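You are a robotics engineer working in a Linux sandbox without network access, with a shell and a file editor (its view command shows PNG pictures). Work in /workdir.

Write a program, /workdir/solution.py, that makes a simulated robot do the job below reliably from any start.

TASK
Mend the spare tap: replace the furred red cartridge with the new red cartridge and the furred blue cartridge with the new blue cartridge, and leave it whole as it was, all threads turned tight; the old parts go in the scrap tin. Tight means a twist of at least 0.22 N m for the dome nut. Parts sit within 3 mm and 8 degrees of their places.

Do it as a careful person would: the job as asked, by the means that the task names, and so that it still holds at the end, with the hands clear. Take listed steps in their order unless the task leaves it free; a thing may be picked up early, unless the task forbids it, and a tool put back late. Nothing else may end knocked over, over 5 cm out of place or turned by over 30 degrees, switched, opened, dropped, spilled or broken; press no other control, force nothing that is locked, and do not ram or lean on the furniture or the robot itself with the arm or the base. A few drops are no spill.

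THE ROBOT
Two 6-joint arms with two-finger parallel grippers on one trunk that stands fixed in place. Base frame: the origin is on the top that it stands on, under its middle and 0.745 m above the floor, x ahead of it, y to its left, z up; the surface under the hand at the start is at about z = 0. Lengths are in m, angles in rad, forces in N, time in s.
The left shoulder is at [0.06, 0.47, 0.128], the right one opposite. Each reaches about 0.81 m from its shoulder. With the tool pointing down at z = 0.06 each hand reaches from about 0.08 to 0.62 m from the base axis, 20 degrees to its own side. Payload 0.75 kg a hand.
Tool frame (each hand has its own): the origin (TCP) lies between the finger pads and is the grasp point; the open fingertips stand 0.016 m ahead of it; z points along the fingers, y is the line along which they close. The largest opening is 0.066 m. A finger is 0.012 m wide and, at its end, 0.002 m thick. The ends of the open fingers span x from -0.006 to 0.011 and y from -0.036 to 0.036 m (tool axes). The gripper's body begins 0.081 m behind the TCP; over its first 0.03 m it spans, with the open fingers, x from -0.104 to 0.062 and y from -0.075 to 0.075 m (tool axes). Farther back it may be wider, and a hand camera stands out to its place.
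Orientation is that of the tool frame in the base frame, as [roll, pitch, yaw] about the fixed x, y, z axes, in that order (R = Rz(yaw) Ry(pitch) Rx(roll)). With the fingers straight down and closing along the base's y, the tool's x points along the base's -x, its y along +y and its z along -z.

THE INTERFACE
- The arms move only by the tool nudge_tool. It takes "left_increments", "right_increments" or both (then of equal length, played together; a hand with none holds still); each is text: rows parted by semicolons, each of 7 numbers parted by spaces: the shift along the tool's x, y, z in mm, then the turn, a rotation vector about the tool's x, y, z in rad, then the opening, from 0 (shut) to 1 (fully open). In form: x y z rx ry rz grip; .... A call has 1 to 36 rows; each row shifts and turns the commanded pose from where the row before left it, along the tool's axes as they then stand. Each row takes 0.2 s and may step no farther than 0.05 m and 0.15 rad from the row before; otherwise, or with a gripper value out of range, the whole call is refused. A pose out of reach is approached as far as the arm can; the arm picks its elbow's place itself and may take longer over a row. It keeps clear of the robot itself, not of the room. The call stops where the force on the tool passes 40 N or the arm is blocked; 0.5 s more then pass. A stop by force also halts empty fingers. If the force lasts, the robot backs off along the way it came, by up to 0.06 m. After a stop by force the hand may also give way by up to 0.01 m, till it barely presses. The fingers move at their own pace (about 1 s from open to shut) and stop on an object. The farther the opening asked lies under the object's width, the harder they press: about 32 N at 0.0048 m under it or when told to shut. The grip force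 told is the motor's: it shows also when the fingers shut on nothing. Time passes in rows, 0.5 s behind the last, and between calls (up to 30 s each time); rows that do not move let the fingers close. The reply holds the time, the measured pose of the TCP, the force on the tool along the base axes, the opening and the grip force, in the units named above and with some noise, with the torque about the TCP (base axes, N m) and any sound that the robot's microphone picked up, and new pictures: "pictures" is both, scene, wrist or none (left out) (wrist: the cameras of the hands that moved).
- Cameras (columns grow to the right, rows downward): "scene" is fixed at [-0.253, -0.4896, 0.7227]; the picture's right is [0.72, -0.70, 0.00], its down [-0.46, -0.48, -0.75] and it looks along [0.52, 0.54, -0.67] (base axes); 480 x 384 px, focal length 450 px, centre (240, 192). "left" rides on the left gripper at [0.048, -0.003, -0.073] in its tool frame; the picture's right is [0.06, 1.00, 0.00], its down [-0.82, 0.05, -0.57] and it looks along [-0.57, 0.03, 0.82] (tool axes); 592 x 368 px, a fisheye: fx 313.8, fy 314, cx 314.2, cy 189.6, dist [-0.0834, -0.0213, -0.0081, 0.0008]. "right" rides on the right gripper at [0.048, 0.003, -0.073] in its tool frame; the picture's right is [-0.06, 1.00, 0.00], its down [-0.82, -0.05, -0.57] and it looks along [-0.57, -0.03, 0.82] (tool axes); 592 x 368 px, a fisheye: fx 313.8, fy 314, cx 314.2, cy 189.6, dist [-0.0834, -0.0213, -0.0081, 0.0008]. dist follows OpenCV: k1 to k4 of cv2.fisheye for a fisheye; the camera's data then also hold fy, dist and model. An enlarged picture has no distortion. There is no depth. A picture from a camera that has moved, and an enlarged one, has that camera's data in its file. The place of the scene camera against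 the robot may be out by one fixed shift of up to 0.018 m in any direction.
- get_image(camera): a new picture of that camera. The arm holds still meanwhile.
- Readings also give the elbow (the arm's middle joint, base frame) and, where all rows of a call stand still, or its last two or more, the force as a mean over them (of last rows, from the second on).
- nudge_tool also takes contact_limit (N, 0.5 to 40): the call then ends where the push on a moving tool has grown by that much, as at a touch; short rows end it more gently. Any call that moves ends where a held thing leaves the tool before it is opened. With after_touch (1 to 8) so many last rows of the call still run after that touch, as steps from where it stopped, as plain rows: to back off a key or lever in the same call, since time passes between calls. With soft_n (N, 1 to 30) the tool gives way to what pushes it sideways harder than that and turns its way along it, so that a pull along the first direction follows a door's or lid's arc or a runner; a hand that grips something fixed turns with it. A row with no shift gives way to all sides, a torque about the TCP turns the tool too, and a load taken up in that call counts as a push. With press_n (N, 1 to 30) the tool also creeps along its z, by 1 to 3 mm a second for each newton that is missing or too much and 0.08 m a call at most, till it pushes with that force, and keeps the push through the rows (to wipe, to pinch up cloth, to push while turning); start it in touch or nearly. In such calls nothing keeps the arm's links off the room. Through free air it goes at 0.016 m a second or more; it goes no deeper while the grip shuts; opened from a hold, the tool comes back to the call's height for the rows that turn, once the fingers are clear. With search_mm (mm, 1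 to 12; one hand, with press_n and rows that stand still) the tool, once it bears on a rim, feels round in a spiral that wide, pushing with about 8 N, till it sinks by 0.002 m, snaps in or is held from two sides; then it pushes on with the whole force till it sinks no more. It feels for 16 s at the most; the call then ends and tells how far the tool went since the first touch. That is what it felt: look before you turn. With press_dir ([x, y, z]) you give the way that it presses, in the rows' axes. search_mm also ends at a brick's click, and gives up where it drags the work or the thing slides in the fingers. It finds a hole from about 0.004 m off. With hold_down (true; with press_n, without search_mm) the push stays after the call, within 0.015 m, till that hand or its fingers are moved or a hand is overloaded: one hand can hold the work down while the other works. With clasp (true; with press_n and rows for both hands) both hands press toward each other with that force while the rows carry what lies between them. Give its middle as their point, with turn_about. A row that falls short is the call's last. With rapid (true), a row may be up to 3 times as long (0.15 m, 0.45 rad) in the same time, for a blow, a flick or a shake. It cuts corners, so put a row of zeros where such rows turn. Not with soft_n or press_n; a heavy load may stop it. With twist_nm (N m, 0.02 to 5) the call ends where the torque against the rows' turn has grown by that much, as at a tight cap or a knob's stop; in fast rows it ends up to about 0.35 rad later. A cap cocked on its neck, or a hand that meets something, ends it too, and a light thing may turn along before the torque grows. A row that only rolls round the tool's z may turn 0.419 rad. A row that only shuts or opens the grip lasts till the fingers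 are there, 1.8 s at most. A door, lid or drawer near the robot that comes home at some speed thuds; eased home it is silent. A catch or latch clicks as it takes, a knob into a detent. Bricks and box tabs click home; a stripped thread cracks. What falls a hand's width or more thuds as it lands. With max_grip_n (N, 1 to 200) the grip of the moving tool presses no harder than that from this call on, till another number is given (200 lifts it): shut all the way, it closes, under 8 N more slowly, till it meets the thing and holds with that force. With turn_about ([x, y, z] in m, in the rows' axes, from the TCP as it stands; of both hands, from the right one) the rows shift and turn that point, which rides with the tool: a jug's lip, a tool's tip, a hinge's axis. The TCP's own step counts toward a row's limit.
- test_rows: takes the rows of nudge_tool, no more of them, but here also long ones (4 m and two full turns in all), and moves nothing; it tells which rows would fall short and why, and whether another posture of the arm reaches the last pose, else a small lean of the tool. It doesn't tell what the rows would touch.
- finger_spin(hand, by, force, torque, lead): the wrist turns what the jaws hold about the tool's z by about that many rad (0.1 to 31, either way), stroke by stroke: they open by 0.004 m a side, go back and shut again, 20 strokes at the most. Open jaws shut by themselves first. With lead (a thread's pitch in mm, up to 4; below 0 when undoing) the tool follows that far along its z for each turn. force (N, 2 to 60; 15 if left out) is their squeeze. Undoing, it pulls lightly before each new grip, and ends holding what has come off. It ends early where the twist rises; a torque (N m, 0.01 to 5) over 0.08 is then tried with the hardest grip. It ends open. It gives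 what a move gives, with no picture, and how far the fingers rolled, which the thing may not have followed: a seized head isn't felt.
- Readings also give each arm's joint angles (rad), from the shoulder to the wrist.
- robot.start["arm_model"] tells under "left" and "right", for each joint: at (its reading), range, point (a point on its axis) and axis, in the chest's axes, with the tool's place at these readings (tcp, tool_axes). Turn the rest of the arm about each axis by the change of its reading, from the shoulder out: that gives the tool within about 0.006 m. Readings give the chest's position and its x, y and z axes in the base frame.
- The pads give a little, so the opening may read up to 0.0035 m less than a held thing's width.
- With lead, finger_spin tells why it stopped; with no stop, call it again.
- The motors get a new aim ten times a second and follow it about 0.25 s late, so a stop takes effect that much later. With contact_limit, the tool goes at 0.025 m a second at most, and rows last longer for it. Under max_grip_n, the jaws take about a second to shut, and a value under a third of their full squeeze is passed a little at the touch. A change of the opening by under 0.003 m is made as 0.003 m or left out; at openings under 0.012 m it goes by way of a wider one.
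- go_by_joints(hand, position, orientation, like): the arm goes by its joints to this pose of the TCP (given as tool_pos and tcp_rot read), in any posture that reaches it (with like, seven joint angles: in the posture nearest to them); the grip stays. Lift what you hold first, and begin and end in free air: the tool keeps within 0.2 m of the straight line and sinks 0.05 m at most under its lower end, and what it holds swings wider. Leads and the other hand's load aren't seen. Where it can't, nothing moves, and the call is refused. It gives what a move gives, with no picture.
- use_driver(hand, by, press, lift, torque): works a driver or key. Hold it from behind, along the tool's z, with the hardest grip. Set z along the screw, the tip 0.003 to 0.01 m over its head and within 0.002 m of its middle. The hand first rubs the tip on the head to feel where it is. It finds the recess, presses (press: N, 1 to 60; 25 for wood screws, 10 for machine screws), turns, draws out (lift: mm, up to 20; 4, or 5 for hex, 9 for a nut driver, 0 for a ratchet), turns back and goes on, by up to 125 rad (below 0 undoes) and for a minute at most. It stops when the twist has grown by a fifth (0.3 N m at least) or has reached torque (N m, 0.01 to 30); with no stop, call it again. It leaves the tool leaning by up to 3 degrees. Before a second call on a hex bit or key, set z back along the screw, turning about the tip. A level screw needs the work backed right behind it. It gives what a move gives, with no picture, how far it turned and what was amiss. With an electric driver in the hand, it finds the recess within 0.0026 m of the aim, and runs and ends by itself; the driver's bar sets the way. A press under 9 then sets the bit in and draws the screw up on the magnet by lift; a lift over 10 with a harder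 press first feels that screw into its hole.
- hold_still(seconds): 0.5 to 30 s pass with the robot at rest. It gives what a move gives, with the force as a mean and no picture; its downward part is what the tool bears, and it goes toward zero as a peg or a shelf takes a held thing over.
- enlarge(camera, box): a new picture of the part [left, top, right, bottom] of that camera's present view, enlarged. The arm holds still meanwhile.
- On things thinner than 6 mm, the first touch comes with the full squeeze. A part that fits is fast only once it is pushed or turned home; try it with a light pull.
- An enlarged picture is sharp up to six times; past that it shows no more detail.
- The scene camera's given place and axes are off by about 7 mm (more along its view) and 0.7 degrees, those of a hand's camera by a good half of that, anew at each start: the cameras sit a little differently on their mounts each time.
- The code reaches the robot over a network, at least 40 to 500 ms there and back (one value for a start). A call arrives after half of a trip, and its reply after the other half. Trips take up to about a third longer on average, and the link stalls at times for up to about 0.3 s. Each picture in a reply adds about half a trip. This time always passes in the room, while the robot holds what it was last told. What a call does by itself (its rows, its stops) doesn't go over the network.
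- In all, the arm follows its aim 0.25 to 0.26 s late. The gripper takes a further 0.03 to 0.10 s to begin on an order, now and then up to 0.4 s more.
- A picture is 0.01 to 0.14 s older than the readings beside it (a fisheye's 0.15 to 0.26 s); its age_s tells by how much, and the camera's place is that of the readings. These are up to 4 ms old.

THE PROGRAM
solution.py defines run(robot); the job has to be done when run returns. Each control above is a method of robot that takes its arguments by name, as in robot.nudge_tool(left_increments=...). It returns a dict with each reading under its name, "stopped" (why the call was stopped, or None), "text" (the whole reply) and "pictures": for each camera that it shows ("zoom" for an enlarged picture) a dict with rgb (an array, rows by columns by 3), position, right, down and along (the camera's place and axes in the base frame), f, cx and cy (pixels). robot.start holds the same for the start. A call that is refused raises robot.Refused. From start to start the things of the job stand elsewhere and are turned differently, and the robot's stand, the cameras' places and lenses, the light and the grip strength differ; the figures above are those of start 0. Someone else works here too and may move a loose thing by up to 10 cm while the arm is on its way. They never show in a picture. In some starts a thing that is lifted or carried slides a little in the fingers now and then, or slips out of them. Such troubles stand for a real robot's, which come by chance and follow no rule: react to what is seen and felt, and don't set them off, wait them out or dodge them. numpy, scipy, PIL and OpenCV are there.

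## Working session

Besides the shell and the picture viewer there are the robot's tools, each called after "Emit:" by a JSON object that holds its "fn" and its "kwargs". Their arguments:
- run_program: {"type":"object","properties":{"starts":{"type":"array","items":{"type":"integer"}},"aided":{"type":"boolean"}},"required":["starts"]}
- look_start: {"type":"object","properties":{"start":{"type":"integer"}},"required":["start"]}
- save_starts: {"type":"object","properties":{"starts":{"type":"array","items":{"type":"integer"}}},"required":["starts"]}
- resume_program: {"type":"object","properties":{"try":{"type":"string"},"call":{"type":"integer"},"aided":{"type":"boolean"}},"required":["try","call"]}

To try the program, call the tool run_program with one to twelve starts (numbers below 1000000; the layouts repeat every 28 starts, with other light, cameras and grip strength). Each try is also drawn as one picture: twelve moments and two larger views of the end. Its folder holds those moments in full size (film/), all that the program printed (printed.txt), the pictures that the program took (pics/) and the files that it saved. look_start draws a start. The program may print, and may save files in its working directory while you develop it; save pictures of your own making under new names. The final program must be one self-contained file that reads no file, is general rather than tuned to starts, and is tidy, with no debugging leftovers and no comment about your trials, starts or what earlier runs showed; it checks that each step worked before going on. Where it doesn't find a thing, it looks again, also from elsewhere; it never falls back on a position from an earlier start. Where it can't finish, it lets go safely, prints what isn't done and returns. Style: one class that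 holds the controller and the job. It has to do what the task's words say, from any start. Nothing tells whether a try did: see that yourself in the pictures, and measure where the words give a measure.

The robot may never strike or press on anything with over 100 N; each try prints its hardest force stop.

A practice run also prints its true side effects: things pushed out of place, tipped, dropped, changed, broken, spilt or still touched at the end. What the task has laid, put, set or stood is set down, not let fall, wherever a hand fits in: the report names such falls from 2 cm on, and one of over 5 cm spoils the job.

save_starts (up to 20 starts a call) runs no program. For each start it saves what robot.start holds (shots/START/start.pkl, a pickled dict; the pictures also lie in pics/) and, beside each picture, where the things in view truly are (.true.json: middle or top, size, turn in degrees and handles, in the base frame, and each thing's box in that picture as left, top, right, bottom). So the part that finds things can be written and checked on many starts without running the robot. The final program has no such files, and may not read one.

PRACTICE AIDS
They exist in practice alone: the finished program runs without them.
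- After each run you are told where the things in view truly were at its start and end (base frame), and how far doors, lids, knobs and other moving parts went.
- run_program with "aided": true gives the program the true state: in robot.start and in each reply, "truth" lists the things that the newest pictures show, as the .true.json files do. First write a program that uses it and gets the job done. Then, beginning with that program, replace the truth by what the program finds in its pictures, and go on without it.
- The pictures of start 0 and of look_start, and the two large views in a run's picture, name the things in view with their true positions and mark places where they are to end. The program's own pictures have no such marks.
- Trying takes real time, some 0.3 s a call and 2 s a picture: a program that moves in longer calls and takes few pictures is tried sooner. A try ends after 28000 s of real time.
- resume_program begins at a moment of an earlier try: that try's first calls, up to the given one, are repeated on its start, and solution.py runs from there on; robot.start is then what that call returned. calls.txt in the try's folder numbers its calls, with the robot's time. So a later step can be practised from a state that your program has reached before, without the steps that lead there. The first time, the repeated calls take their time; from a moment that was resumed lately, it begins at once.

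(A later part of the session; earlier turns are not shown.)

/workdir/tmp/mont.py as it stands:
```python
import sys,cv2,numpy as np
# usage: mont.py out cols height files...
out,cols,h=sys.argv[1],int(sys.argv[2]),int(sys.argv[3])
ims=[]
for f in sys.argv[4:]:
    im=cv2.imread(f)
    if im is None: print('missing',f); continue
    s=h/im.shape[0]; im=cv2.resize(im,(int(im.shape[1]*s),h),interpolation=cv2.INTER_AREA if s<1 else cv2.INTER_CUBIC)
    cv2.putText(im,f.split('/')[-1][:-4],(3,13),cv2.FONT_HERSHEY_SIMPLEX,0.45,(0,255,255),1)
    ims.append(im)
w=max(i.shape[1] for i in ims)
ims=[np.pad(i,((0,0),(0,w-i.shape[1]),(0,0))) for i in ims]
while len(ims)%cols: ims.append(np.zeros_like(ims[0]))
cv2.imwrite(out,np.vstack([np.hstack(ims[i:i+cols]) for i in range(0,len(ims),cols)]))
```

Emit:
{"fn": "run_program", "kwargs": {"starts": [100,101,102,103,104,105,106,107,108,109,110,111]}}

```text
start 100: the program ran to its end; ended at 1700 s after 904 calls; force stops 2, the hardest at 40 N; side effects: none; picture: runs/032_start100/film.png
truly, at the start (base frame, m): new red cartridge middle [0.244, -0.18, 0.04], turned 45.0 degrees; new blue cartridge middle [0.325, -0.199, 0.04], turned 146.0 degrees; dome nut middle [0.36, 0.09, 0.086], turned -90.0 degrees; hot tap head middle [0.36, 0.09, 0.123], turned -90.0 degrees; dome nut middle [0.36, -0.09, 0.086], turned -90.0 degrees; cold tap head middle [0.36, -0.09, 0.123], turned -90.0 degrees; scrap top [0.36, 0.228, 0.013], turned -90.0 degrees; spare tap middle [0.319, 0.0, 0.079], turned -90.0 degrees; green work board middle [0.33, 0.0, 0.005], turned -90.0 degrees; scrap tin middle [0.36, 0.228, 0.021], turned -90.0 degrees; spare tap leaflet middle [0.598, -0.104, 0.133], turned -90.0 degrees
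truly, at the end (base frame, m): new red cartridge middle [0.358, 0.089, 0.094], turned -91.0 degrees; new blue cartridge middle [0.358, -0.091, 0.094], turned -92.0 degrees; dome nut middle [0.361, 0.089, 0.086], turned -7.0 degrees; hot tap head middle [0.361, 0.089, 0.123], turned -90.0 degrees; dome nut middle [0.361, -0.091, 0.086], turned 43.0 degrees; cold tap head middle [0.361, -0.091, 0.123], turned -90.0 degrees; furred red cartridge middle [0.363, 0.24, 0.044], turned 0.0 degrees; furred blue cartridge middle [0.325, 0.243, 0.044], turned -91.0 degrees; scrap top [0.361, 0.227, 0.013], turned -90.0 degrees; scrap tin middle [0.361, 0.227, 0.021], turned -90.0 degrees; spare tap leaflet middle [0.598, -0.104, 0.133], turned -90.0 degrees; spare tap middle [0.319, -0.001, 0.079], turned -90.0 degrees; green work board middle [0.33, 0.0, 0.005], turned -90.0 degrees

start 101: the program ran to its end; ended at 1670 s after 850 calls; force stops 3, the hardest at 40 N; side effects: none; picture: runs/032_start101/film.png
truly, at the start (base frame, m): new red cartridge middle [0.187, -0.213, 0.04], turned -78.0 degrees; new blue cartridge middle [0.361, -0.179, 0.04], turned -88.0 degrees; dome nut middle [0.26, 0.09, 0.086], turned -90.0 degrees; hot tap head middle [0.26, 0.09, 0.123], turned -90.0 degrees; dome nut middle [0.26, -0.09, 0.086], turned -90.0 degrees; cold tap head middle [0.26, -0.09, 0.123], turned -90.0 degrees; scrap top [0.26, 0.228, 0.013], turned -90.0 degrees; spare tap middle [0.219, 0.0, 0.079], turned -90.0 degrees; scrap tin middle [0.26, 0.228, 0.021], turned -90.0 degrees; green work board middle [0.23, 0.0, 0.005], turned -90.0 degrees; spare tap leaflet middle [0.538, -0.041, 0.133], turned -94.0 degrees
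truly, at the end (base frame, m): new red cartridge middle [0.257, 0.091, 0.094], turned -90.0 degrees; new blue cartridge middle [0.258, -0.089, 0.094], turned -90.0 degrees; dome nut middle [0.259, 0.091, 0.086], turned -135.0 degrees; hot tap head middle [0.259, 0.091, 0.123], turned -90.0 degrees; dome nut middle [0.26, -0.089, 0.086], turned -7.0 degrees; cold tap head middle [0.26, -0.089, 0.123], turned -90.0 degrees; furred red cartridge middle [0.258, 0.24, 0.044], turned 0.0 degrees; furred blue cartridge middle [0.3, 0.242, 0.044], turned 89.0 degrees; scrap top [0.26, 0.228, 0.013], turned -90.0 degrees; scrap tin middle [0.26, 0.228, 0.021], turned -90.0 degrees; spare tap middle [0.218, 0.001, 0.079], turned -90.0 degrees; green work board middle [0.23, 0.0, 0.005], turned -90.0 degrees

start 102: the program ran to its end; ended at 645 s after 305 calls; force stops 0; side effects: none; picture: runs/032_start102/film.png
truly, at the start (base frame, m): new red cartridge middle [0.238, -0.239, 0.04], turned 108.0 degrees; new blue cartridge middle [0.397, -0.197, 0.04], turned -36.0 degrees; dome nut middle [0.31, 0.09, 0.086], turned -90.0 degrees; hot tap head middle [0.31, 0.09, 0.123], turned -90.0 degrees; dome nut middle [0.31, -0.09, 0.086], turned -90.0 degrees; cold tap head middle [0.31, -0.09, 0.123], turned -90.0 degrees; scrap top [0.31, 0.228, 0.013], turned -90.0 degrees; spare tap middle [0.269, 0.0, 0.079], turned -90.0 degrees; scrap tin middle [0.31, 0.228, 0.021], turned -90.0 degrees; green work board middle [0.28, 0.0, 0.005], turned -90.0 degrees; spare tap leaflet middle [0.575, -0.037, 0.133], turned -88.0 degrees
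truly, at the end (base frame, m): new red cartridge middle [0.169, -0.089, 0.04], turned 134.0 degrees; new blue cartridge middle [0.397, -0.197, 0.04], turned -36.0 degrees; dome nut middle [0.334, 0.068, 0.11], turned 165.0 degrees; hot tap head middle [0.168, 0.221, 0.025], turned -90.0 degrees; dome nut middle [0.319, -0.113, 0.086], turned -95.0 degrees; cold tap head middle [0.319, -0.113, 0.123], turned -95.0 degrees; furred red cartridge middle [0.331, 0.067, 0.094], turned -91.0 degrees; scrap top [0.31, 0.228, 0.013], turned -90.0 degrees; scrap tin middle [0.31, 0.228, 0.021], turned -90.0 degrees; spare tap middle [0.285, -0.019, 0.079], turned -95.0 degrees; green work board middle [0.28, 0.0, 0.005], turned -90.0 degrees; spare tap leaflet middle [0.575, -0.037, 0.133], turned -88.0 degrees
trouble at 209 6 taking off the hot dome nut the fingers slid off the hot dome nut
trouble at 223 6 taking off the hot dome nut the left arm stopped in row 20 (left hand): the held thing left the tool; the commanded pose is now the measur
trouble at 240 6 taking off the hot dome nut the left arm stopped in row 16 (left hand): the held thing left the tool; the commanded pose is now the measur
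trouble at 285 6 taking off the hot dome nut the fingers read 43.7 mm on the hot dome nut
trouble at 298 6 taking off the hot dome nut the fingers read 41.8 mm on the hot dome nut
Stopped because the fingers read 41.8 mm on the hot dome nut. Not done: taking off the hot dome nut, taking off the furred red cartridge, scrapping the furred red cartridge, fitting the new red cartridge, fitting the hot dome nut, fitting the hot tap head, fetching the new blue cartridge, taking off the cold tap head, taking off the cold dome nut, taking off the furred blue cartridge, scrapping the furred blue cartridge, fitting the new blue cartridge, fitting the cold dome nut, fitting the cold tap head.

start 103: the program ran to its end; ended at 1944 s after 975 calls; force stops 2, the hardest at 40 N; side effects: none; picture: runs/032_start103/film.png
truly, at the start (base frame, m): new red cartridge middle [0.285, -0.229, 0.04], turned -49.0 degrees; new blue cartridge middle [0.51, -0.134, 0.014], turned -87.0 degrees; dome nut middle [0.36, 0.04, 0.086], turned -90.0 degrees; hot tap head middle [0.36, 0.04, 0.123], turned -90.0 degrees; dome nut middle [0.36, -0.14, 0.086], turned -90.0 degrees; cold tap head middle [0.36, -0.14, 0.123], turned -90.0 degrees; scrap top [0.36, 0.178, 0.013], turned -90.0 degrees; spare tap middle [0.319, -0.05, 0.079], turned -90.0 degrees; green work board middle [0.33, -0.05, 0.005], turned -90.0 degrees; scrap tin middle [0.36, 0.178, 0.021], turned -90.0 degrees; spare tap leaflet middle [0.634, -0.003, 0.133], turned -89.0 degrees
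truly, at the end (base frame, m): new red cartridge middle [0.358, 0.041, 0.094], turned -90.0 degrees; new blue cartridge middle [0.358, -0.14, 0.094], turned -91.0 degrees; dome nut middle [0.361, 0.04, 0.086], turned -2.0 degrees; hot tap head middle [0.361, 0.041, 0.123], turned -90.0 degrees; dome nut middle [0.361, -0.14, 0.086], turned 12.0 degrees; cold tap head middle [0.361, -0.14, 0.123], turned -91.0 degrees; furred red cartridge middle [0.368, 0.196, 0.044], turned 0.0 degrees; furred blue cartridge middle [0.327, 0.194, 0.044], turned -90.0 degrees; scrap top [0.361, 0.178, 0.013], turned -90.0 degrees; scrap tin middle [0.361, 0.178, 0.021], turned -90.0 degrees; spare tap middle [0.319, -0.05, 0.079], turned -90.0 degrees; green work board middle [0.33, -0.05, 0.005], turned -90.0 degrees; spare tap leaflet middle [0.634, -0.003, 0.133], turned -89.0 degrees
trouble at 539 12 fetching the new blue cartridge the new blue cartridge has swung round in the fingers

start 104: the program ran to its end; ended at 1718 s after 955 calls; force stops 1, the hardest at 40 N; side effects: none; picture: runs/032_start104/film.png
truly, at the start (base frame, m): new red cartridge middle [0.115, -0.261, 0.04], turned -77.0 degrees; new blue cartridge middle [0.401, -0.035, 0.014], turned 116.0 degrees; dome nut middle [0.26, 0.04, 0.086], turned -90.0 degrees; hot tap head middle [0.26, 0.04, 0.123], turned -90.0 degrees; dome nut middle [0.26, -0.14, 0.086], turned -90.0 degrees; cold tap head middle [0.26, -0.14, 0.123], turned -90.0 degrees; scrap top [0.26, 0.178, 0.013], turned -90.0 degrees; spare tap middle [0.219, -0.05, 0.079], turned -90.0 degrees; scrap tin middle [0.26, 0.178, 0.021], turned -90.0 degrees; green work board middle [0.23, -0.05, 0.005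], turned -90.0 degrees; spare tap leaflet middle [0.527, -0.067, 0.133], turned -85.0 degrees
truly, at the end (base frame, m): new red cartridge middle [0.258, 0.041, 0.094], turned -90.0 degrees; new blue cartridge middle [0.258, -0.139, 0.094], turned -90.0 degrees; dome nut middle [0.26, 0.04, 0.086], turned -137.0 degrees; hot tap head middle [0.26, 0.04, 0.123], turned -90.0 degrees; dome nut middle [0.26, -0.14, 0.086], turned 51.0 degrees; cold tap head middle [0.26, -0.14, 0.123], turned -90.0 degrees; furred red cartridge middle [0.261, 0.194, 0.044], turned 0.0 degrees; furred blue cartridge middle [0.224, 0.162, 0.044], turned -45.0 degrees; scrap top [0.26, 0.177, 0.013], turned -90.0 degrees; scrap tin middle [0.26, 0.177, 0.021], turned -90.0 degrees; spare tap middle [0.218, -0.05, 0.079], turned -90.0 degrees; green work board middle [0.23, -0.05, 0.005], turned -90.0 degrees

start 105: the program ran to its end; ended at 1672 s after 879 calls; force stops 1, the hardest at 40 N; side effects: none; picture: runs/032_start105/film.png
truly, at the start (base frame, m): new red cartridge middle [0.157, -0.248, 0.04], turned -48.0 degrees; new blue cartridge middle [0.354, -0.1, 0.04], turned -33.0 degrees; dome nut middle [0.26, 0.04, 0.086], turned -90.0 degrees; hot tap head middle [0.26, 0.04, 0.123], turned -90.0 degrees; dome nut middle [0.26, -0.14, 0.086], turned -90.0 degrees; cold tap head middle [0.26, -0.14, 0.123], turned -90.0 degrees; scrap top [0.26, 0.178, 0.013], turned -90.0 degrees; spare tap middle [0.219, -0.05, 0.079], turned -90.0 degrees; green work board middle [0.23, -0.05, 0.005], turned -90.0 degrees; scrap tin middle [0.26, 0.178, 0.021], turned -90.0 degrees; spare tap leaflet middle [0.53, -0.139, 0.133], turned -87.0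 degrees
truly, at the end (base frame, m): new red cartridge middle [0.258, 0.04, 0.094], turned -90.0 degrees; new blue cartridge middle [0.258, -0.14, 0.094], turned -90.0 degrees; dome nut middle [0.26, 0.04, 0.086], turned 42.0 degrees; hot tap head middle [0.26, 0.04, 0.123], turned -90.0 degrees; dome nut middle [0.26, -0.14, 0.086], turned -10.0 degrees; cold tap head middle [0.26, -0.14, 0.123], turned -90.0 degrees; furred red cartridge middle [0.295, 0.189, 0.044], turned 0.0 degrees; furred blue cartridge middle [0.224, 0.194, 0.044], turned -90.0 degrees; scrap top [0.261, 0.177, 0.013], turned -90.0 degrees; scrap tin middle [0.261, 0.177, 0.021], turned -90.0 degrees; spare tap middle [0.219, -0.05, 0.079], turned -90.0 degrees; green work board middle [0.23, -0.05, 0.005], turned -90.0 degrees; spare tap leaflet middle [0.53, -0.139, 0.133], turned -87.0 degrees

start 106: the program ran to its end; ended at 1607 s after 873 calls; force stops 0; side effects: none; picture: runs/032_start106/film.png
truly, at the start (base frame, m): new red cartridge middle [0.224, -0.214, 0.04], turned 69.0 degrees; new blue cartridge middle [0.461, -0.096, 0.04], turned -146.0 degrees; dome nut middle [0.36, 0.09, 0.086], turned -90.0 degrees; hot tap head middle [0.36, 0.09, 0.123], turned -90.0 degrees; dome nut middle [0.36, -0.09, 0.086], turned -90.0 degrees; cold tap head middle [0.36, -0.09, 0.123], turned -90.0 degrees; scrap top [0.36, 0.228, 0.013], turned -90.0 degrees; spare tap middle [0.319, 0.0, 0.079], turned -90.0 degrees; green work board middle [0.33, 0.0, 0.005], turned -90.0 degrees; scrap tin middle [0.36, 0.228, 0.021], turned -90.0 degrees; spare tap leaflet middle [0.622, -0.082, 0.133], turned -88.0 degrees
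truly, at the end (base frame, m): new red cartridge middle [0.358, 0.089, 0.094], turned -91.0 degrees; new blue cartridge middle [0.358, -0.091, 0.094], turned -90.0 degrees; dome nut middle [0.36, 0.089, 0.086], turned 48.0 degrees; hot tap head middle [0.36, 0.089, 0.123], turned -90.0 degrees; dome nut middle [0.36, -0.091, 0.086], turned 159.0 degrees; cold tap head middle [0.36, -0.091, 0.123], turned -90.0 degrees; furred red cartridge middle [0.398, 0.244, 0.044], turned -1.0 degrees; furred blue cartridge middle [0.324, 0.241, 0.044], turned -91.0 degrees; scrap top [0.361, 0.227, 0.013], turned -90.0 degrees; scrap tin middle [0.361, 0.227, 0.021], turned -90.0 degrees; spare tap middle [0.318, -0.001, 0.079], turned -90.0 degrees; green work board middle [0.33, 0.0, 0.005], turned -90.0 degrees; spare tap leaflet middle [0.622, -0.082, 0.133], turned -88.0 degrees

start 107: the program ran to its end; ended at 1974 s after 1053 calls; force stops 3, the hardest at 40 N; side effects: none; picture: runs/032_start107/film.png
truly, at the start (base frame, m): new red cartridge middle [0.233, -0.246, 0.04], turned 20.0 degrees; new blue cartridge middle [0.469, -0.157, 0.02], turned 91.0 degrees; dome nut middle [0.31, 0.09, 0.086], turned -90.0 degrees; hot tap head middle [0.31, 0.09, 0.123], turned -90.0 degrees; dome nut middle [0.31, -0.09, 0.086], turned -90.0 degrees; cold tap head middle [0.31, -0.09, 0.123], turned -90.0 degrees; scrap top [0.31, 0.228, 0.013], turned -90.0 degrees; spare tap middle [0.269, 0.0, 0.079], turned -90.0 degrees; scrap tin middle [0.31, 0.228, 0.021], turned -90.0 degrees; green work board middle [0.28, 0.0, 0.005], turned -90.0 degrees; spare tap leaflet middle [0.581, -0.017, 0.133], turned -89.0 degrees
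truly, at the end (base frame, m): new blue cartridge middle [0.309, -0.088, 0.094], turned -90.0 degrees; dome nut middle [0.311, 0.091, 0.086], turned -4.0 degrees; hot tap head middle [0.311, 0.091, 0.123], turned -91.0 degrees; dome nut middle [0.311, -0.089, 0.086], turned 169.0 degrees; cold tap head middle [0.311, -0.089, 0.123], turned -90.0 degrees; furred red cartridge middle [0.314, 0.244, 0.044], turned 1.0 degrees; furred blue cartridge middle [0.271, 0.245, 0.044], turned -90.0 degrees; scrap top [0.311, 0.228, 0.013], turned -90.0 degrees; scrap tin middle [0.311, 0.228, 0.021], turned -90.0 degrees; spare tap middle [0.269, 0.001, 0.079], turned -90.0 degrees; green work board middle [0.28, 0.0, 0.005], turned -90.0 degrees
trouble at 634 12 fetching the new blue cartridge the new blue cartridge could not be brought within reach
trouble at 808 16 scrapping the furred blue cartridge the furred blue cartridge is not where it was

start 108: the program ran to its end; ended at 1692 s after 927 calls; force stops 1, the hardest at 40 N; side effects: none; picture: runs/032_start108/film.png
truly, at the start (base frame, m): new red cartridge middle [0.122, -0.239, 0.04], turned -46.0 degrees; new blue cartridge middle [0.409, -0.124, 0.014], turned -92.0 degrees; dome nut middle [0.26, 0.04, 0.086], turned -90.0 degrees; hot tap head middle [0.26, 0.04, 0.123], turned -90.0 degrees; dome nut middle [0.26, -0.14, 0.086], turned -90.0 degrees; cold tap head middle [0.26, -0.14, 0.123], turned -90.0 degrees; scrap top [0.26, 0.178, 0.013], turned -90.0 degrees; spare tap middle [0.219, -0.05, 0.079], turned -90.0 degrees; green work board middle [0.23, -0.05, 0.005], turned -90.0 degrees; spare tap leaflet middle [0.533, -0.048, 0.133], turned -86.0 degrees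; scrap tin middle [0.26, 0.178, 0.021], turned -90.0 degrees
truly, at the end (base frame, m): new red cartridge middle [0.259, 0.04, 0.094], turned -90.0 degrees; new blue cartridge middle [0.259, -0.139, 0.094], turned -90.0 degrees; dome nut middle [0.261, 0.04, 0.086], turned 40.0 degrees; hot tap head middle [0.261, 0.04, 0.123], turned -90.0 degrees; dome nut middle [0.261, -0.14, 0.086], turned 50.0 degrees; cold tap head middle [0.261, -0.14, 0.123], turned -90.0 degrees; furred red cartridge middle [0.26, 0.192, 0.044], turned 0.0 degrees; furred blue cartridge middle [0.22, 0.196, 0.044], turned -90.0 degrees; scrap top [0.261, 0.177, 0.013], turned -90.0 degrees; scrap tin middle [0.261, 0.177, 0.021], turned -90.0 degrees; spare tap middle [0.219, -0.05, 0.079], turned -90.0 degrees; green work board middle [0.23, -0.05, 0.005], turned -90.0 degrees

start 109: the program ran to its end; ended at 1555 s after 859 calls; force stops 0; side effects: none; picture: runs/032_start109/film.png
truly, at the start (base frame, m): new red cartridge middle [0.246, -0.244, 0.04], turned -107.0 degrees; new blue cartridge middle [0.371, -0.259, 0.04], turned -114.0 degrees; dome nut middle [0.31, 0.09, 0.086], turned -90.0 degrees; hot tap head middle [0.31, 0.09, 0.123], turned -90.0 degrees; dome nut middle [0.31, -0.09, 0.086], turned -90.0 degrees; cold tap head middle [0.31, -0.09, 0.123], turned -90.0 degrees; scrap top [0.31, 0.228, 0.013], turned -90.0 degrees; spare tap middle [0.269, 0.0, 0.079], turned -90.0 degrees; scrap tin middle [0.31, 0.228, 0.021], turned -90.0 degrees; green work board middle [0.28, 0.0, 0.005], turned -90.0 degrees; spare tap leaflet middle [0.573, 0.005, 0.133], turned -81.0 degrees
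truly, at the end (base frame, m): new red cartridge middle [0.307, 0.09, 0.094], turned -90.0 degrees; new blue cartridge middle [0.308, -0.09, 0.094], turned -92.0 degrees; dome nut middle [0.309, 0.09, 0.086], turned -5.0 degrees; hot tap head middle [0.309, 0.09, 0.123], turned -90.0 degrees; dome nut middle [0.309, -0.09, 0.086], turned -8.0 degrees; cold tap head middle [0.31, -0.09, 0.123], turned -92.0 degrees; furred red cartridge middle [0.308, 0.241, 0.044], turned 0.0 degrees; furred blue cartridge middle [0.348, 0.243, 0.044], turned 90.0 degrees; scrap top [0.31, 0.228, 0.013], turned -90.0 degrees; scrap tin middle [0.31, 0.228, 0.021], turned -90.0 degrees; spare tap middle [0.268, 0.0, 0.079], turned -90.0 degrees; green work board middle [0.28, 0.0, 0.005], turned -90.0 degrees

start 110: the program ran to its end; ended at 1493 s after 787 calls; force stops 1, the hardest at 40 N; side effects: none; picture: runs/032_start110/film.png
truly, at the start (base frame, m): new red cartridge middle [0.273, -0.236, 0.04], turned -157.0 degrees; new blue cartridge middle [0.459, 0.039, 0.04], turned 13.0 degrees; dome nut middle [0.36, 0.04, 0.086], turned -90.0 degrees; hot tap head middle [0.36, 0.04, 0.123], turned -90.0 degrees; dome nut middle [0.36, -0.14, 0.086], turned -90.0 degrees; cold tap head middle [0.36, -0.14, 0.123], turned -90.0 degrees; scrap top [0.36, 0.178, 0.013], turned -90.0 degrees; spare tap middle [0.319, -0.05, 0.079], turned -90.0 degrees; green work board middle [0.33, -0.05, 0.005], turned -90.0 degrees; scrap tin middle [0.36, 0.178, 0.021], turned -90.0 degrees; spare tap leaflet middle [0.644, -0.149, 0.133], turned -92.0 degrees
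truly, at the end (base frame, m): new blue cartridge middle [0.22, 0.059, 0.04], turned 42.0 degrees; dome nut middle [0.36, 0.041, 0.086], turned -3.0 degrees; hot tap head middle [0.36, 0.041, 0.123], turned -90.0 degrees; dome nut middle [0.219, -0.25, 0.027], turned 81.0 degrees; cold tap head middle [0.355, -0.319, 0.025], turned -180.0 degrees; furred red cartridge middle [0.363, 0.193, 0.044], turned 0.0 degrees; furred blue cartridge middle [0.442, -0.298, 0.04], turned 91.0 degrees; scrap top [0.36, 0.178, 0.013], turned -90.0 degrees; spare tap leaflet middle [0.644, -0.149, 0.133], turned -92.0 degrees; scrap tin middle [0.36, 0.178, 0.021], turned -90.0 degrees; spare tap middle [0.318, -0.049, 0.079], turned -90.0 degrees; green work board middle [0.33, -0.05, 0.005], turned -90.0 degrees
trouble at 697 16 scrapping the furred blue cartridge the fingers read 11.9 mm on the furred blue cartridge
trouble at 718 16 scrapping the furred blue cartridge the fingers read 10.9 mm on the furred blue cartridge
trouble at 740 16 scrapping the furred blue cartridge the fingers read 3.7 mm on the furred blue cartridge
trouble at 760 16 scrapping the furred blue cartridge the fingers read 11.2 mm on the furred blue cartridge
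trouble at 781 16 scrapping the furred blue cartridge the fingers read 11.6 mm on the furred blue cartridge
Stopped because the fingers read 11.6 mm on the furred blue cartridge. Not done: scrapping the furred blue cartridge, fitting the new blue cartridge, fitting the cold dome nut, fitting the cold tap head.
The left hand could not be cleared away: the right arm cannot reach [ 0.081 -0.247  0.2  ].
The right hand could not be cleared away: the right arm cannot reach [ 0.081 -0.247  0.2  ].

start 111: the program ran to its end; ended at 1744 s after 895 calls; force stops 2, the hardest at 40 N; side effects: none; picture: runs/032_start111/film.png
truly, at the start (base frame, m): new red cartridge middle [0.172, -0.221, 0.04], turned -114.0 degrees; new blue cartridge middle [0.372, -0.242, 0.04], turned 65.0 degrees; dome nut middle [0.31, 0.09, 0.086], turned -90.0 degrees; hot tap head middle [0.31, 0.09, 0.123], turned -90.0 degrees; dome nut middle [0.31, -0.09, 0.086], turned -90.0 degrees; cold tap head middle [0.31, -0.09, 0.123], turned -90.0 degrees; scrap top [0.31, 0.228, 0.013], turned -90.0 degrees; spare tap middle [0.269, 0.0, 0.079], turned -90.0 degrees; scrap tin middle [0.31, 0.228, 0.021], turned -90.0 degrees; green work board middle [0.28, 0.0, 0.005], turned -90.0 degrees; spare tap leaflet middle [0.56, -0.058, 0.133], turned -96.0 degrees
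truly, at the end (base frame, m): new red cartridge middle [0.308, 0.09, 0.094], turned -91.0 degrees; new blue cartridge middle [0.308, -0.091, 0.094], turned -92.0 degrees; dome nut middle [0.31, 0.09, 0.086], turned -5.0 degrees; hot tap head middle [0.31, 0.09, 0.123], turned -90.0 degrees; dome nut middle [0.31, -0.09, 0.086], turned 51.0 degrees; cold tap head middle [0.31, -0.09, 0.123], turned -92.0 degrees; furred red cartridge middle [0.312, 0.24, 0.044], turned 0.0 degrees; furred blue cartridge middle [0.268, 0.242, 0.044], turned -90.0 degrees; scrap top [0.311, 0.227, 0.013], turned -90.0 degrees; scrap tin middle [0.311, 0.227, 0.021], turned -90.0 degrees; spare tap middle [0.269, 0.0, 0.079], turned -90.0 degrees; green work board middle [0.28, 0.0, 0.005], turned -90.0 degrees; spare tap leaflet middle [0.56, -0.058, 0.133], turned -96.0 degrees
```

```bash
cd /workdir; sed -n '/===== 6/,$p' runs/032_start102/log.txt | cut -c1-900; ls runs/032_start102/pics | grep png | tail -12 | tr '\n' ' '
```

```text
[147 t=295] ===== 6 taking off the hot dome nut cpu 35
[151 t=305]   tap moved [0.9 0.2] -0.03
[155 t=313]   shut     l p=[-0.3 90.2 87.6] e=[ -0.   -0.  152.2] F=[ 1.  -2.3 -0.1] Mz=-0.03 gap=46.0 gf=33.3
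[157 t=322]   roll -300 l p=[-0.6 90.2 88.9] e=[-0.1 -0.1 92. ] F=[-0.5 -0.3 -0.6] Mz=-0.07 gap=46.0 gf=32.8
[163 t=337]   shut     l p=[-0.8 90.2 88.2] e=[ -0.   -0.4 152.1] F=[  5.7 -10.3  -0.3] Mz=0.02 gap=46.0 gf=32.8
[165 t=346]   roll -300 l p=[-0.6 90.7 89. ] e=[ 0.2 -0.2 91.7] F=[ 2.2 -3.7 -1.1] Mz=-0.06 gap=46.0 gf=32.6
[171 t=361]   shut     l p=[-0.4 89.9 89.7] e=[  0.5   0.2 152.2] F=[  9.2 -15.3   0.2] Mz=0.05 gap=46.0 gf=32.9
[173 t=370]   roll -300 l p=[-0.5 90.3 90.9] e=[-0.2  0.6 91.8] F=[ 4.6 -9.5  0.8] Mz=-0.02 gap=46.0 gf=32.3
[178 t=384]   shut     l p=[-0.2 90.2 90.8] e=[ -0.   0. 152.] F=[-6.5 10.3 -0.1] Mz=0.03 gap=46.0 gf=32.9
[180 t=392]   roll -300 l p=[-0.  89.8 91.6] e=[-0.  -0.1 91.7] F=[-4.3  6.1  0.1] Mz=-0.03 gap=46.0 gf=32.7
[187 t=404]   drive [-0.  89.8 91.6] to [ 0.  90.  99.6] 0:93.1(0.2,-8) 0:94.9(0.9,-6) 0:96.6(0.7,-7) 0:98.5(0.6,-8) 0:98.5(0.6,-8) 2:101.4(1.0,-4)
[187 t=404]   short -1.8 l p=[  1.1  89.7 101.4] e=[-0.2  0.1 91.7] F=[ 2.7 -3.2 -4.7] Mz=0.03 gap=46.0 gf=33.1
        | call 207 stopped in row 5 (left hand): the held thing left the tool; the comman None
[208 t=440]   drive [  1.1  89.7 101.4] to [  0.   90.  151.5] 0:102.0(0.3,-8) 2:106.2(1.5,-7) 0:108.3(0.6,-0) 0:110.4(1.6,-5) 0:111.7(0.2,-7) 0:112.8(0.1,-9) 0:114.8(0.4,-8) 0:116.5(0.5,-8) 0:117.9(0.3,-8) 0:120.8(1.2,-4) 0:124.6(0.2,-7) 0:127.2(0.5,-7) 0:129.6(0.4,-8) 0:130.4(0.4,-8) 2:136.0(1.2,-4) 0:138.6(0.8,-6) 0:140.1(1.0,-7) 0:141.0(1.3,-7) 2:144.5(0.7,-6) 2:149.9(0.7,3)
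[208 t=440]   short 1.6 l p=[  0.6  89.9 149.9] e=[-0.7  0.5 91.9] F=[ 1.  -2.1 -0.2] Mz=0.03 gap=0.0 gf=26.0
[209 t=441] TROUBLE the fingers slid off the hot dome nut
[209 t=441] recover
[218 t=459]   tap moved [-0.  -0.2] -0.04
[222 t=467]   shut     l p=[-0.2 90.2 87.4] e=[ -0.3   0.  152.3] F=[ 3.5 -5.7 -0.2] Mz=0.0 gap=47.4 gf=32.5
        | call 223 stopped in row 20 (left hand): the held thing left the tool; the comma None
[223 t=472]   roll -300 l p=[ -5.4 102.9  89.4] e=[  0.9   2.6 -48.4] F=[ 3.6 -4.4  6. ] Mz=0.04 gap=0.0 gf=23.8
[223 t=472] TROUBLE the left arm stopped in row 20 (left hand): the held thing left the tool; the commanded pose is now the measured one
[223 t=472] recover
[233 t=488]   tap moved [ 10.6 -16.5] -2.88
[239 t=499]   shut     l p=[ 0.2 90.  87.9] e=[  0.    0.5 152.3] F=[  8.6 -11.7  -0.1] Mz=-0.01 gap=47.4 gf=33.0
        | call 240 stopped in row 16 (left hand): the held thing left the tool; the comma None
[240 t=503]   roll -300 l p=[  9.5 115.4  89.9] e=[  0.8   3.  -80.7] F=[ 4.3 -7.   3.1] Mz=0.02 gap=0.0 gf=25.4
[240 t=503] TROUBLE the left arm stopped in row 16 (left hand): the held thing left the tool; the commanded pose is now the measured one
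[240 t=503] recover
[248 t=516]   tap moved [ 4.5 -1.5] -0.66
[259 t=535]   settle 10 calls miss 3.20
[260 t=536]   shut     l p=[-4.  87.6 81.6] e=[  0.   -0.5 155.3] F=[ 11.9 -14.2 -21.7] Mz=0.08 gap=44.7 gf=33.1
[262 t=545]   roll -300 l p=[ -5.9  79.4 116.9] e=[-1.3  4.  94.5] F=[  8.6 -12.3  -0.9] Mz=-0.07 gap=44.7 gf=32.9
[268 t=561]   shut     l p=[-0.  89.5 88.3] e=[  0.3   0.3 157.1] F=[ 4.1 -7.8  0.3] Mz=-0.03 gap=44.7 gf=32.6
[270 t=570]   roll -300 l p=[ 1.7 91.5 89.5] e=[-0.3  0.3 97.1] F=[ 1.9 -3.9 -1.3] Mz=-0.02 gap=40.9 gf=32.3
[277 t=586]   shut     l p=[ 0.4 89.9 90.2] e=[ -0.2  -0.2 156.6] F=[ 0.5  0.6 -0.6] Mz=-0.01 gap=45.0 gf=33.0
[279 t=595]   roll -300 l p=[ 0.3 88.2 93.2] e=[-0.1  0.3 95.9] F=[ 5.4 -9.1 -1.5] Mz=-0.04 gap=44.5 gf=31.5
[285 t=610]   shut     l p=[ 0.2 89.8 90.9] e=[  0.1  -0.3 156.3] F=[-2.7  5.4  0.3] Mz=-0.02 gap=43.7 gf=32.9
[285 t=610] TROUBLE the fingers read 43.7 mm on the hot dome nut
[285 t=610] recover
[293 t=620]   tap moved [ 0.9 -5.1] -0.83
[298 t=630]   shut     l p=[ 1.4 90.7 86.2] e=[ -0.3  -0.4 157. ] F=[ 5.4 -7.7  0. ] Mz=-0.01 gap=41.8 gf=33.1
[298 t=630] TROUBLE the fingers read 41.8 mm on the hot dome nut
[298 t=630] recover
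[303 t=642] recover
095_zoom.png 101_zoom.png 113_zoom.png 130_zoom.png 133_zoom.png 139_left.png 181_left.png 255_left.png 269_left.png 271_left.png 287_left.png 336_left.png 
```

```bash
cd /workdir && P=runs/032_start102/pics; python3 tmp/mont.py tmp/m.png 2 368 $P/255_left.png $P/271_left.png $P/287_left.png $P/336_left.png; sed -n 203,210p runs/032_start102/calls.txt
```

```text
203 431.4 s nudge_tool
204 433.1 s nudge_tool
205 434.9 s nudge_tool
206 436.6 s nudge_tool
207 439.0 s nudge_tool
208 440.2 s nudge_tool
209 441.4 s hold_still
210 442.6 s hold_still
```

View /workdir/tmp/m.png

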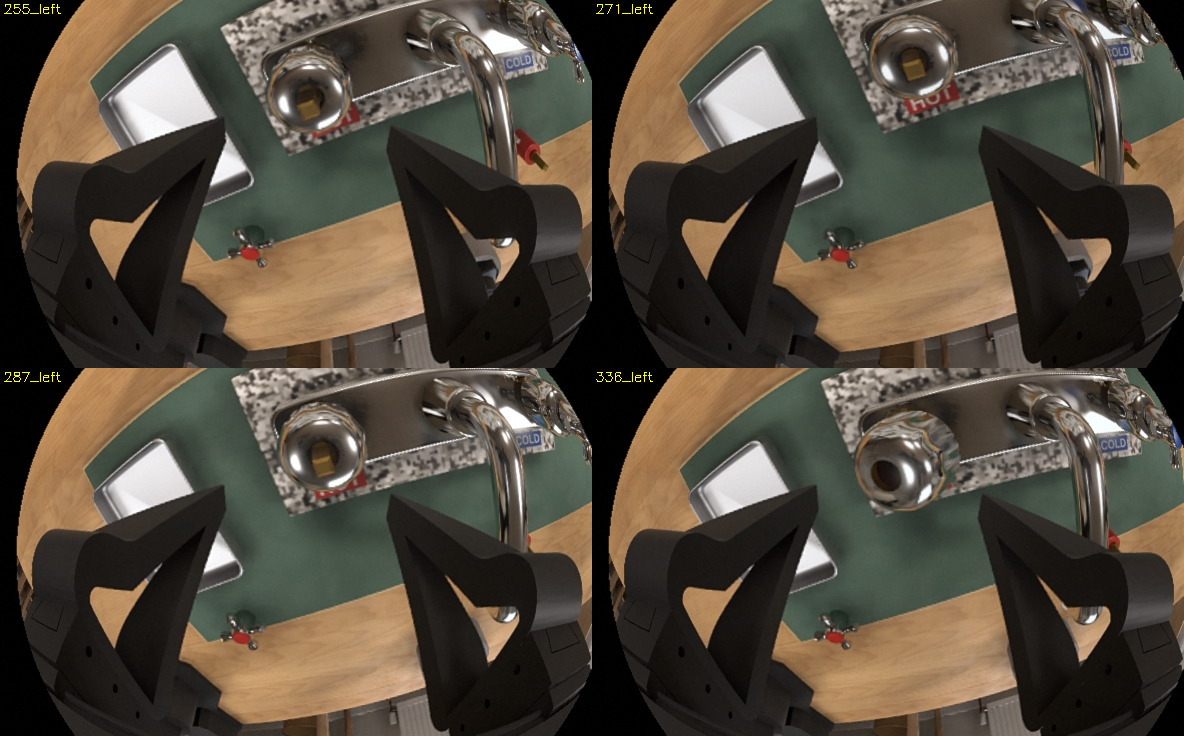

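```bash
cd /workdir && sed -n '/===== 12/,/===== 13/p' runs/032_start110/log.txt | cut -c1-200 | grep -v drive; sed -n '/===== 16/,$p' runs/032_start110/log.txt | cut -c1-220 | head -36; sed -n 1,8p runs/032_start110/log.txt | cut -c1-200
```

```text
[488 t=891] ===== 12 fetching the new blue cartridge cpu 38
[495 t=904]   seen insp 14 new blue cartridge mid [99.8 87.9 41.3] [99.4 89.8 10.4] yaw=-76.8 z=[ 0.   0.  57.3] agree [0.72, 0.73]
[495 t=904] take left new blue cartridge [99.4 89.8 69.6] yaw=-76.8 z=[  3.4 -14.4 -55.3]
[499 t=913]   moved by [-0.5  0.2  0. ]
[499 t=913]   seen take 15 new blue cartridge mid [99.4 88.  41.3] [98.9 90.  10.4] yaw=-76.1 z=[ 0.   0.  57.3] agree [0.71]
[507 t=925]   shut     l p=[99.6 90.3 69.6] e=[ -0.   15.2 103.5] F=[ 3.3 -2.7  1.7] Mz=-0.04 gap=6.8 gf=29.9
[508 t=927] put_down left new blue cartridge [-141.4  114.     9. ] yaw=-46.8 z=[ 0.   0.  57.3]
[512 t=940]   in hand [-15.4  -0.   57.2] yaw=-0.0 z=[ 14.8   0.  -55.3] -> [-15.7   0.3  57.3] yaw=-0.2 z=[ 15.   -0.2 -55.3]
[512 t=940]   seen hand 16 new blue cartridge mid [-142.3  114.7   82.9] [-143.4  116.3   52.1] yaw=-46.2 z=[-0.7 -0.2 57.3] agree [0.19]
[521 t=954]   short 11.1 l p=[-140.3  111.9   67.6] e=[  0.1  16.2 132.9] F=[ 0.5 -0.4 11.9] Mz=0.11 gap=6.8 gf=30.5
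[523 t=957]   put [-139.9  111.     9. ] yaw=-46.9 z=[-0.   0.  57.3]
[530 t=973]   seen insp 18 new blue cartridge mid [-139.8  111.4   39.8] [-141.1  112.9    9. ] yaw=-47.9 z=[ 0.   0.  57.3] agree [0.75, 0.64]
[530 t=973] ===== 13 taking off the cold tap head cpu 43
[676 t=1254] ===== 16 scrapping the furred blue cartridge cpu 48
[676 t=1254] put_down right furred blue cartridge [  83.  -247.5    9. ] yaw=-0.4 z=[ 0.   0.  57.3]
[680 t=1267]   in hand [ 0.  -0.  59.4] yaw=-0.1 z=[ -0.    0.  -57.3] -> [-0.3  0.1 58.3] yaw=-0.1 z=[ -0.3  -0.1 -57.3]
[680 t=1267]   seen hand 19 furred blue cartridge mid [  83.4 -246.6   78. ] [  81.2 -246.1   47.2] yaw=-0.9 z=[ 0.3 -0.8 57.3] agree [0.33]
[688 t=1279]   drive [  82.7 -247.9   79.7] to [  83.6 -247.5   55.3] 0:74.7(2.2,5) 0:69.2(2.6,5) 0:68.9(1.5,8) 2:68.6(1.1,17) 4:68.6(1.1,15)
[688 t=1279]   short 13.3 r p=[  84.5 -246.9   68.6] e=[ -0.2   0.4 179.6] F=[ 6.5  1.5 12.5] Mz=0.0 gap=6.8 gf=30.0
[690 t=1282]   put [  84.6 -246.8    9. ] yaw=-0.3 z=[-0.  -0.  57.3]
[690 t=1282] take right furred blue cartridge [  84.6 -246.8   68.2] yaw=-0.3 z=[-28.6   0.1 -49.6]
[694 t=1288]   moved by [-4.   0.6 -0. ]
[694 t=1288]   seen take 20 furred blue cartridge mid [  82.6 -246.2   39.9] [  80.6 -246.2    9. ] yaw=-0.9 z=[-0.  -0.  57.3] agree [0.46]
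[697 t=1293]   shut     r p=[  82.2 -245.5   67.9] e=[  0.  -29.9 179.2] F=[-17.9  -5.5   0.3] Mz=-0.01 gap=11.9 gf=30.2
[697 t=1293] TROUBLE the fingers read 11.9 mm on the furred blue cartridge
[697 t=1293] recover
[708 t=1318]   seen insp 22 furred blue cartridge mid [  82.9 -246.7   40.4] [  80.9 -246.7    9.5] yaw=-1.6 z=[ 0.   0.  57.3] agree [0.44, 0.38]
[708 t=1318] take right furred blue cartridge [  80.9 -246.7   68.7] yaw=-1.6 z=[-28.6   0.8 -49.6]
[713 t=1333]   moved by [0.3 0.8 0. ]
[713 t=1333]   seen take 23 furred blue cartridge mid [  83.2 -245.9   40.4] [  81.2 -245.9    9.5] yaw=-0.4 z=[ 0.   0.  57.3] agree [0.47]
[718 t=1341]   shut     r p=[  80.2 -245.2   68.3] e=[  0.3 -30.3 180. ] F=[ 8.4  3.3 -0.1] Mz=-0.01 gap=10.9 gf=30.2
[718 t=1341] TROUBLE the fingers read 10.9 mm on the furred blue cartridge
[718 t=1341] recover
[729 t=1366]   seen insp 25 furred blue cartridge mid [  82.9 -246.6   40.1] [  80.9 -246.6    9.2] yaw=-1.9 z=[ 0.   0.  57.3] agree [0.44, 0.44]
[729 t=1366] take right furred blue cartridge [  80.9 -246.6   68.4] yaw=-1.9 z=[-28.6   0.9 -49.6]
[734 t=1381]   moved by [-0.3  0.7  0. ]
[734 t=1381]   seen take 26 furred blue cartridge mid [  82.5 -245.8   40.1] [  80.5 -245.9    9.2] yaw=0.7 z=[ 0.   0.  57.3] agree [0.49]
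[740 t=1390]   shut     r p=[  80.1 -246.3   69.6] e=[  -0.2  -29.8 -179.6] F=[9.3 3.2 0.6] Mz=0.02 gap=3.7 gf=30.5
[740 t=1390] TROUBLE the fingers read 3.7 mm on the furred blue cartridge
[740 t=1390] recover
[751 t=1415]   seen insp 28 furred blue cartridge mid [  82.9 -246.9   40.3] [  80.9 -246.8    9.5] yaw=-1.2 z=[ 0.   0.  57.3] agree [0.43, 0.44]
[751 t=1415] take right furred blue cartridge [  80.9 -246.8   68.7] yaw=-1.2 z=[-28.6   0.6 -49.6]
[756 t=1431]   moved by [-0.   0.7  0. ]
[756 t=1431]   seen take 29 furred blue cartridge mid [  82.9 -246.1   40.3] [  80.9 -246.1    9.5] yaw=0.8 z=[ 0.   0.  57.3] agree [0.47]
[760 t=1437]   shut     r p=[  80.5 -245.7   67.3] e=[   0.1  -30.5 -178.9] F=[9.3 2.6 0.1] Mz=-0.06 gap=11.2 gf=30.3
[760 t=1437] TROUBLE the fingers read 11.2 mm on the furred blue cartridge
[760 t=1437] recover
[771 t=1462]   seen insp 31 furred blue cartridge mid [  82.9 -246.9   40.4] [  80.9 -246.9    9.5] yaw=0.2 z=[ 0.   0.  57.3] agree [0.44, 0.43]
[771 t=1462] take right furred blue cartridge [  80.9 -246.9   68.7] yaw=0.2 z=[-28.6  -0.1 -49.6]
[0 t=0] ===== 0 finding the tap cpu 0
[0 t=0] ===== 1 calibrating the left arm cpu 1
[34 t=57] left [ 0.  -0.9  1.1 -3.7  0.4 -0.4] [-3.   2.5  6.2] play [ 19. 102.  56.   8.  10.  25.] fingers [88, 82]
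[34 t=57] ===== 2 calibrating the right arm cpu 4
[68 t=115] right [ 0.1 -0.5  0.4 -0.6 -0.9  1. ] [ 1.4 -3.2  4.9] play [ 10. 106.  52.  21.  18.  17.] fingers [88, 85]
[68 t=115] ===== 3 finding the things cpu 9
[68 t=115] flat [188.  -99.4   0. ] yaw=-2.1 z=[ 0.   0.  57.3] 0.85
[68 t=115] flat [ -1.7 227.4   0. ] yaw=-1.2 z=[ 0.   0.  57.3] 0.91
```

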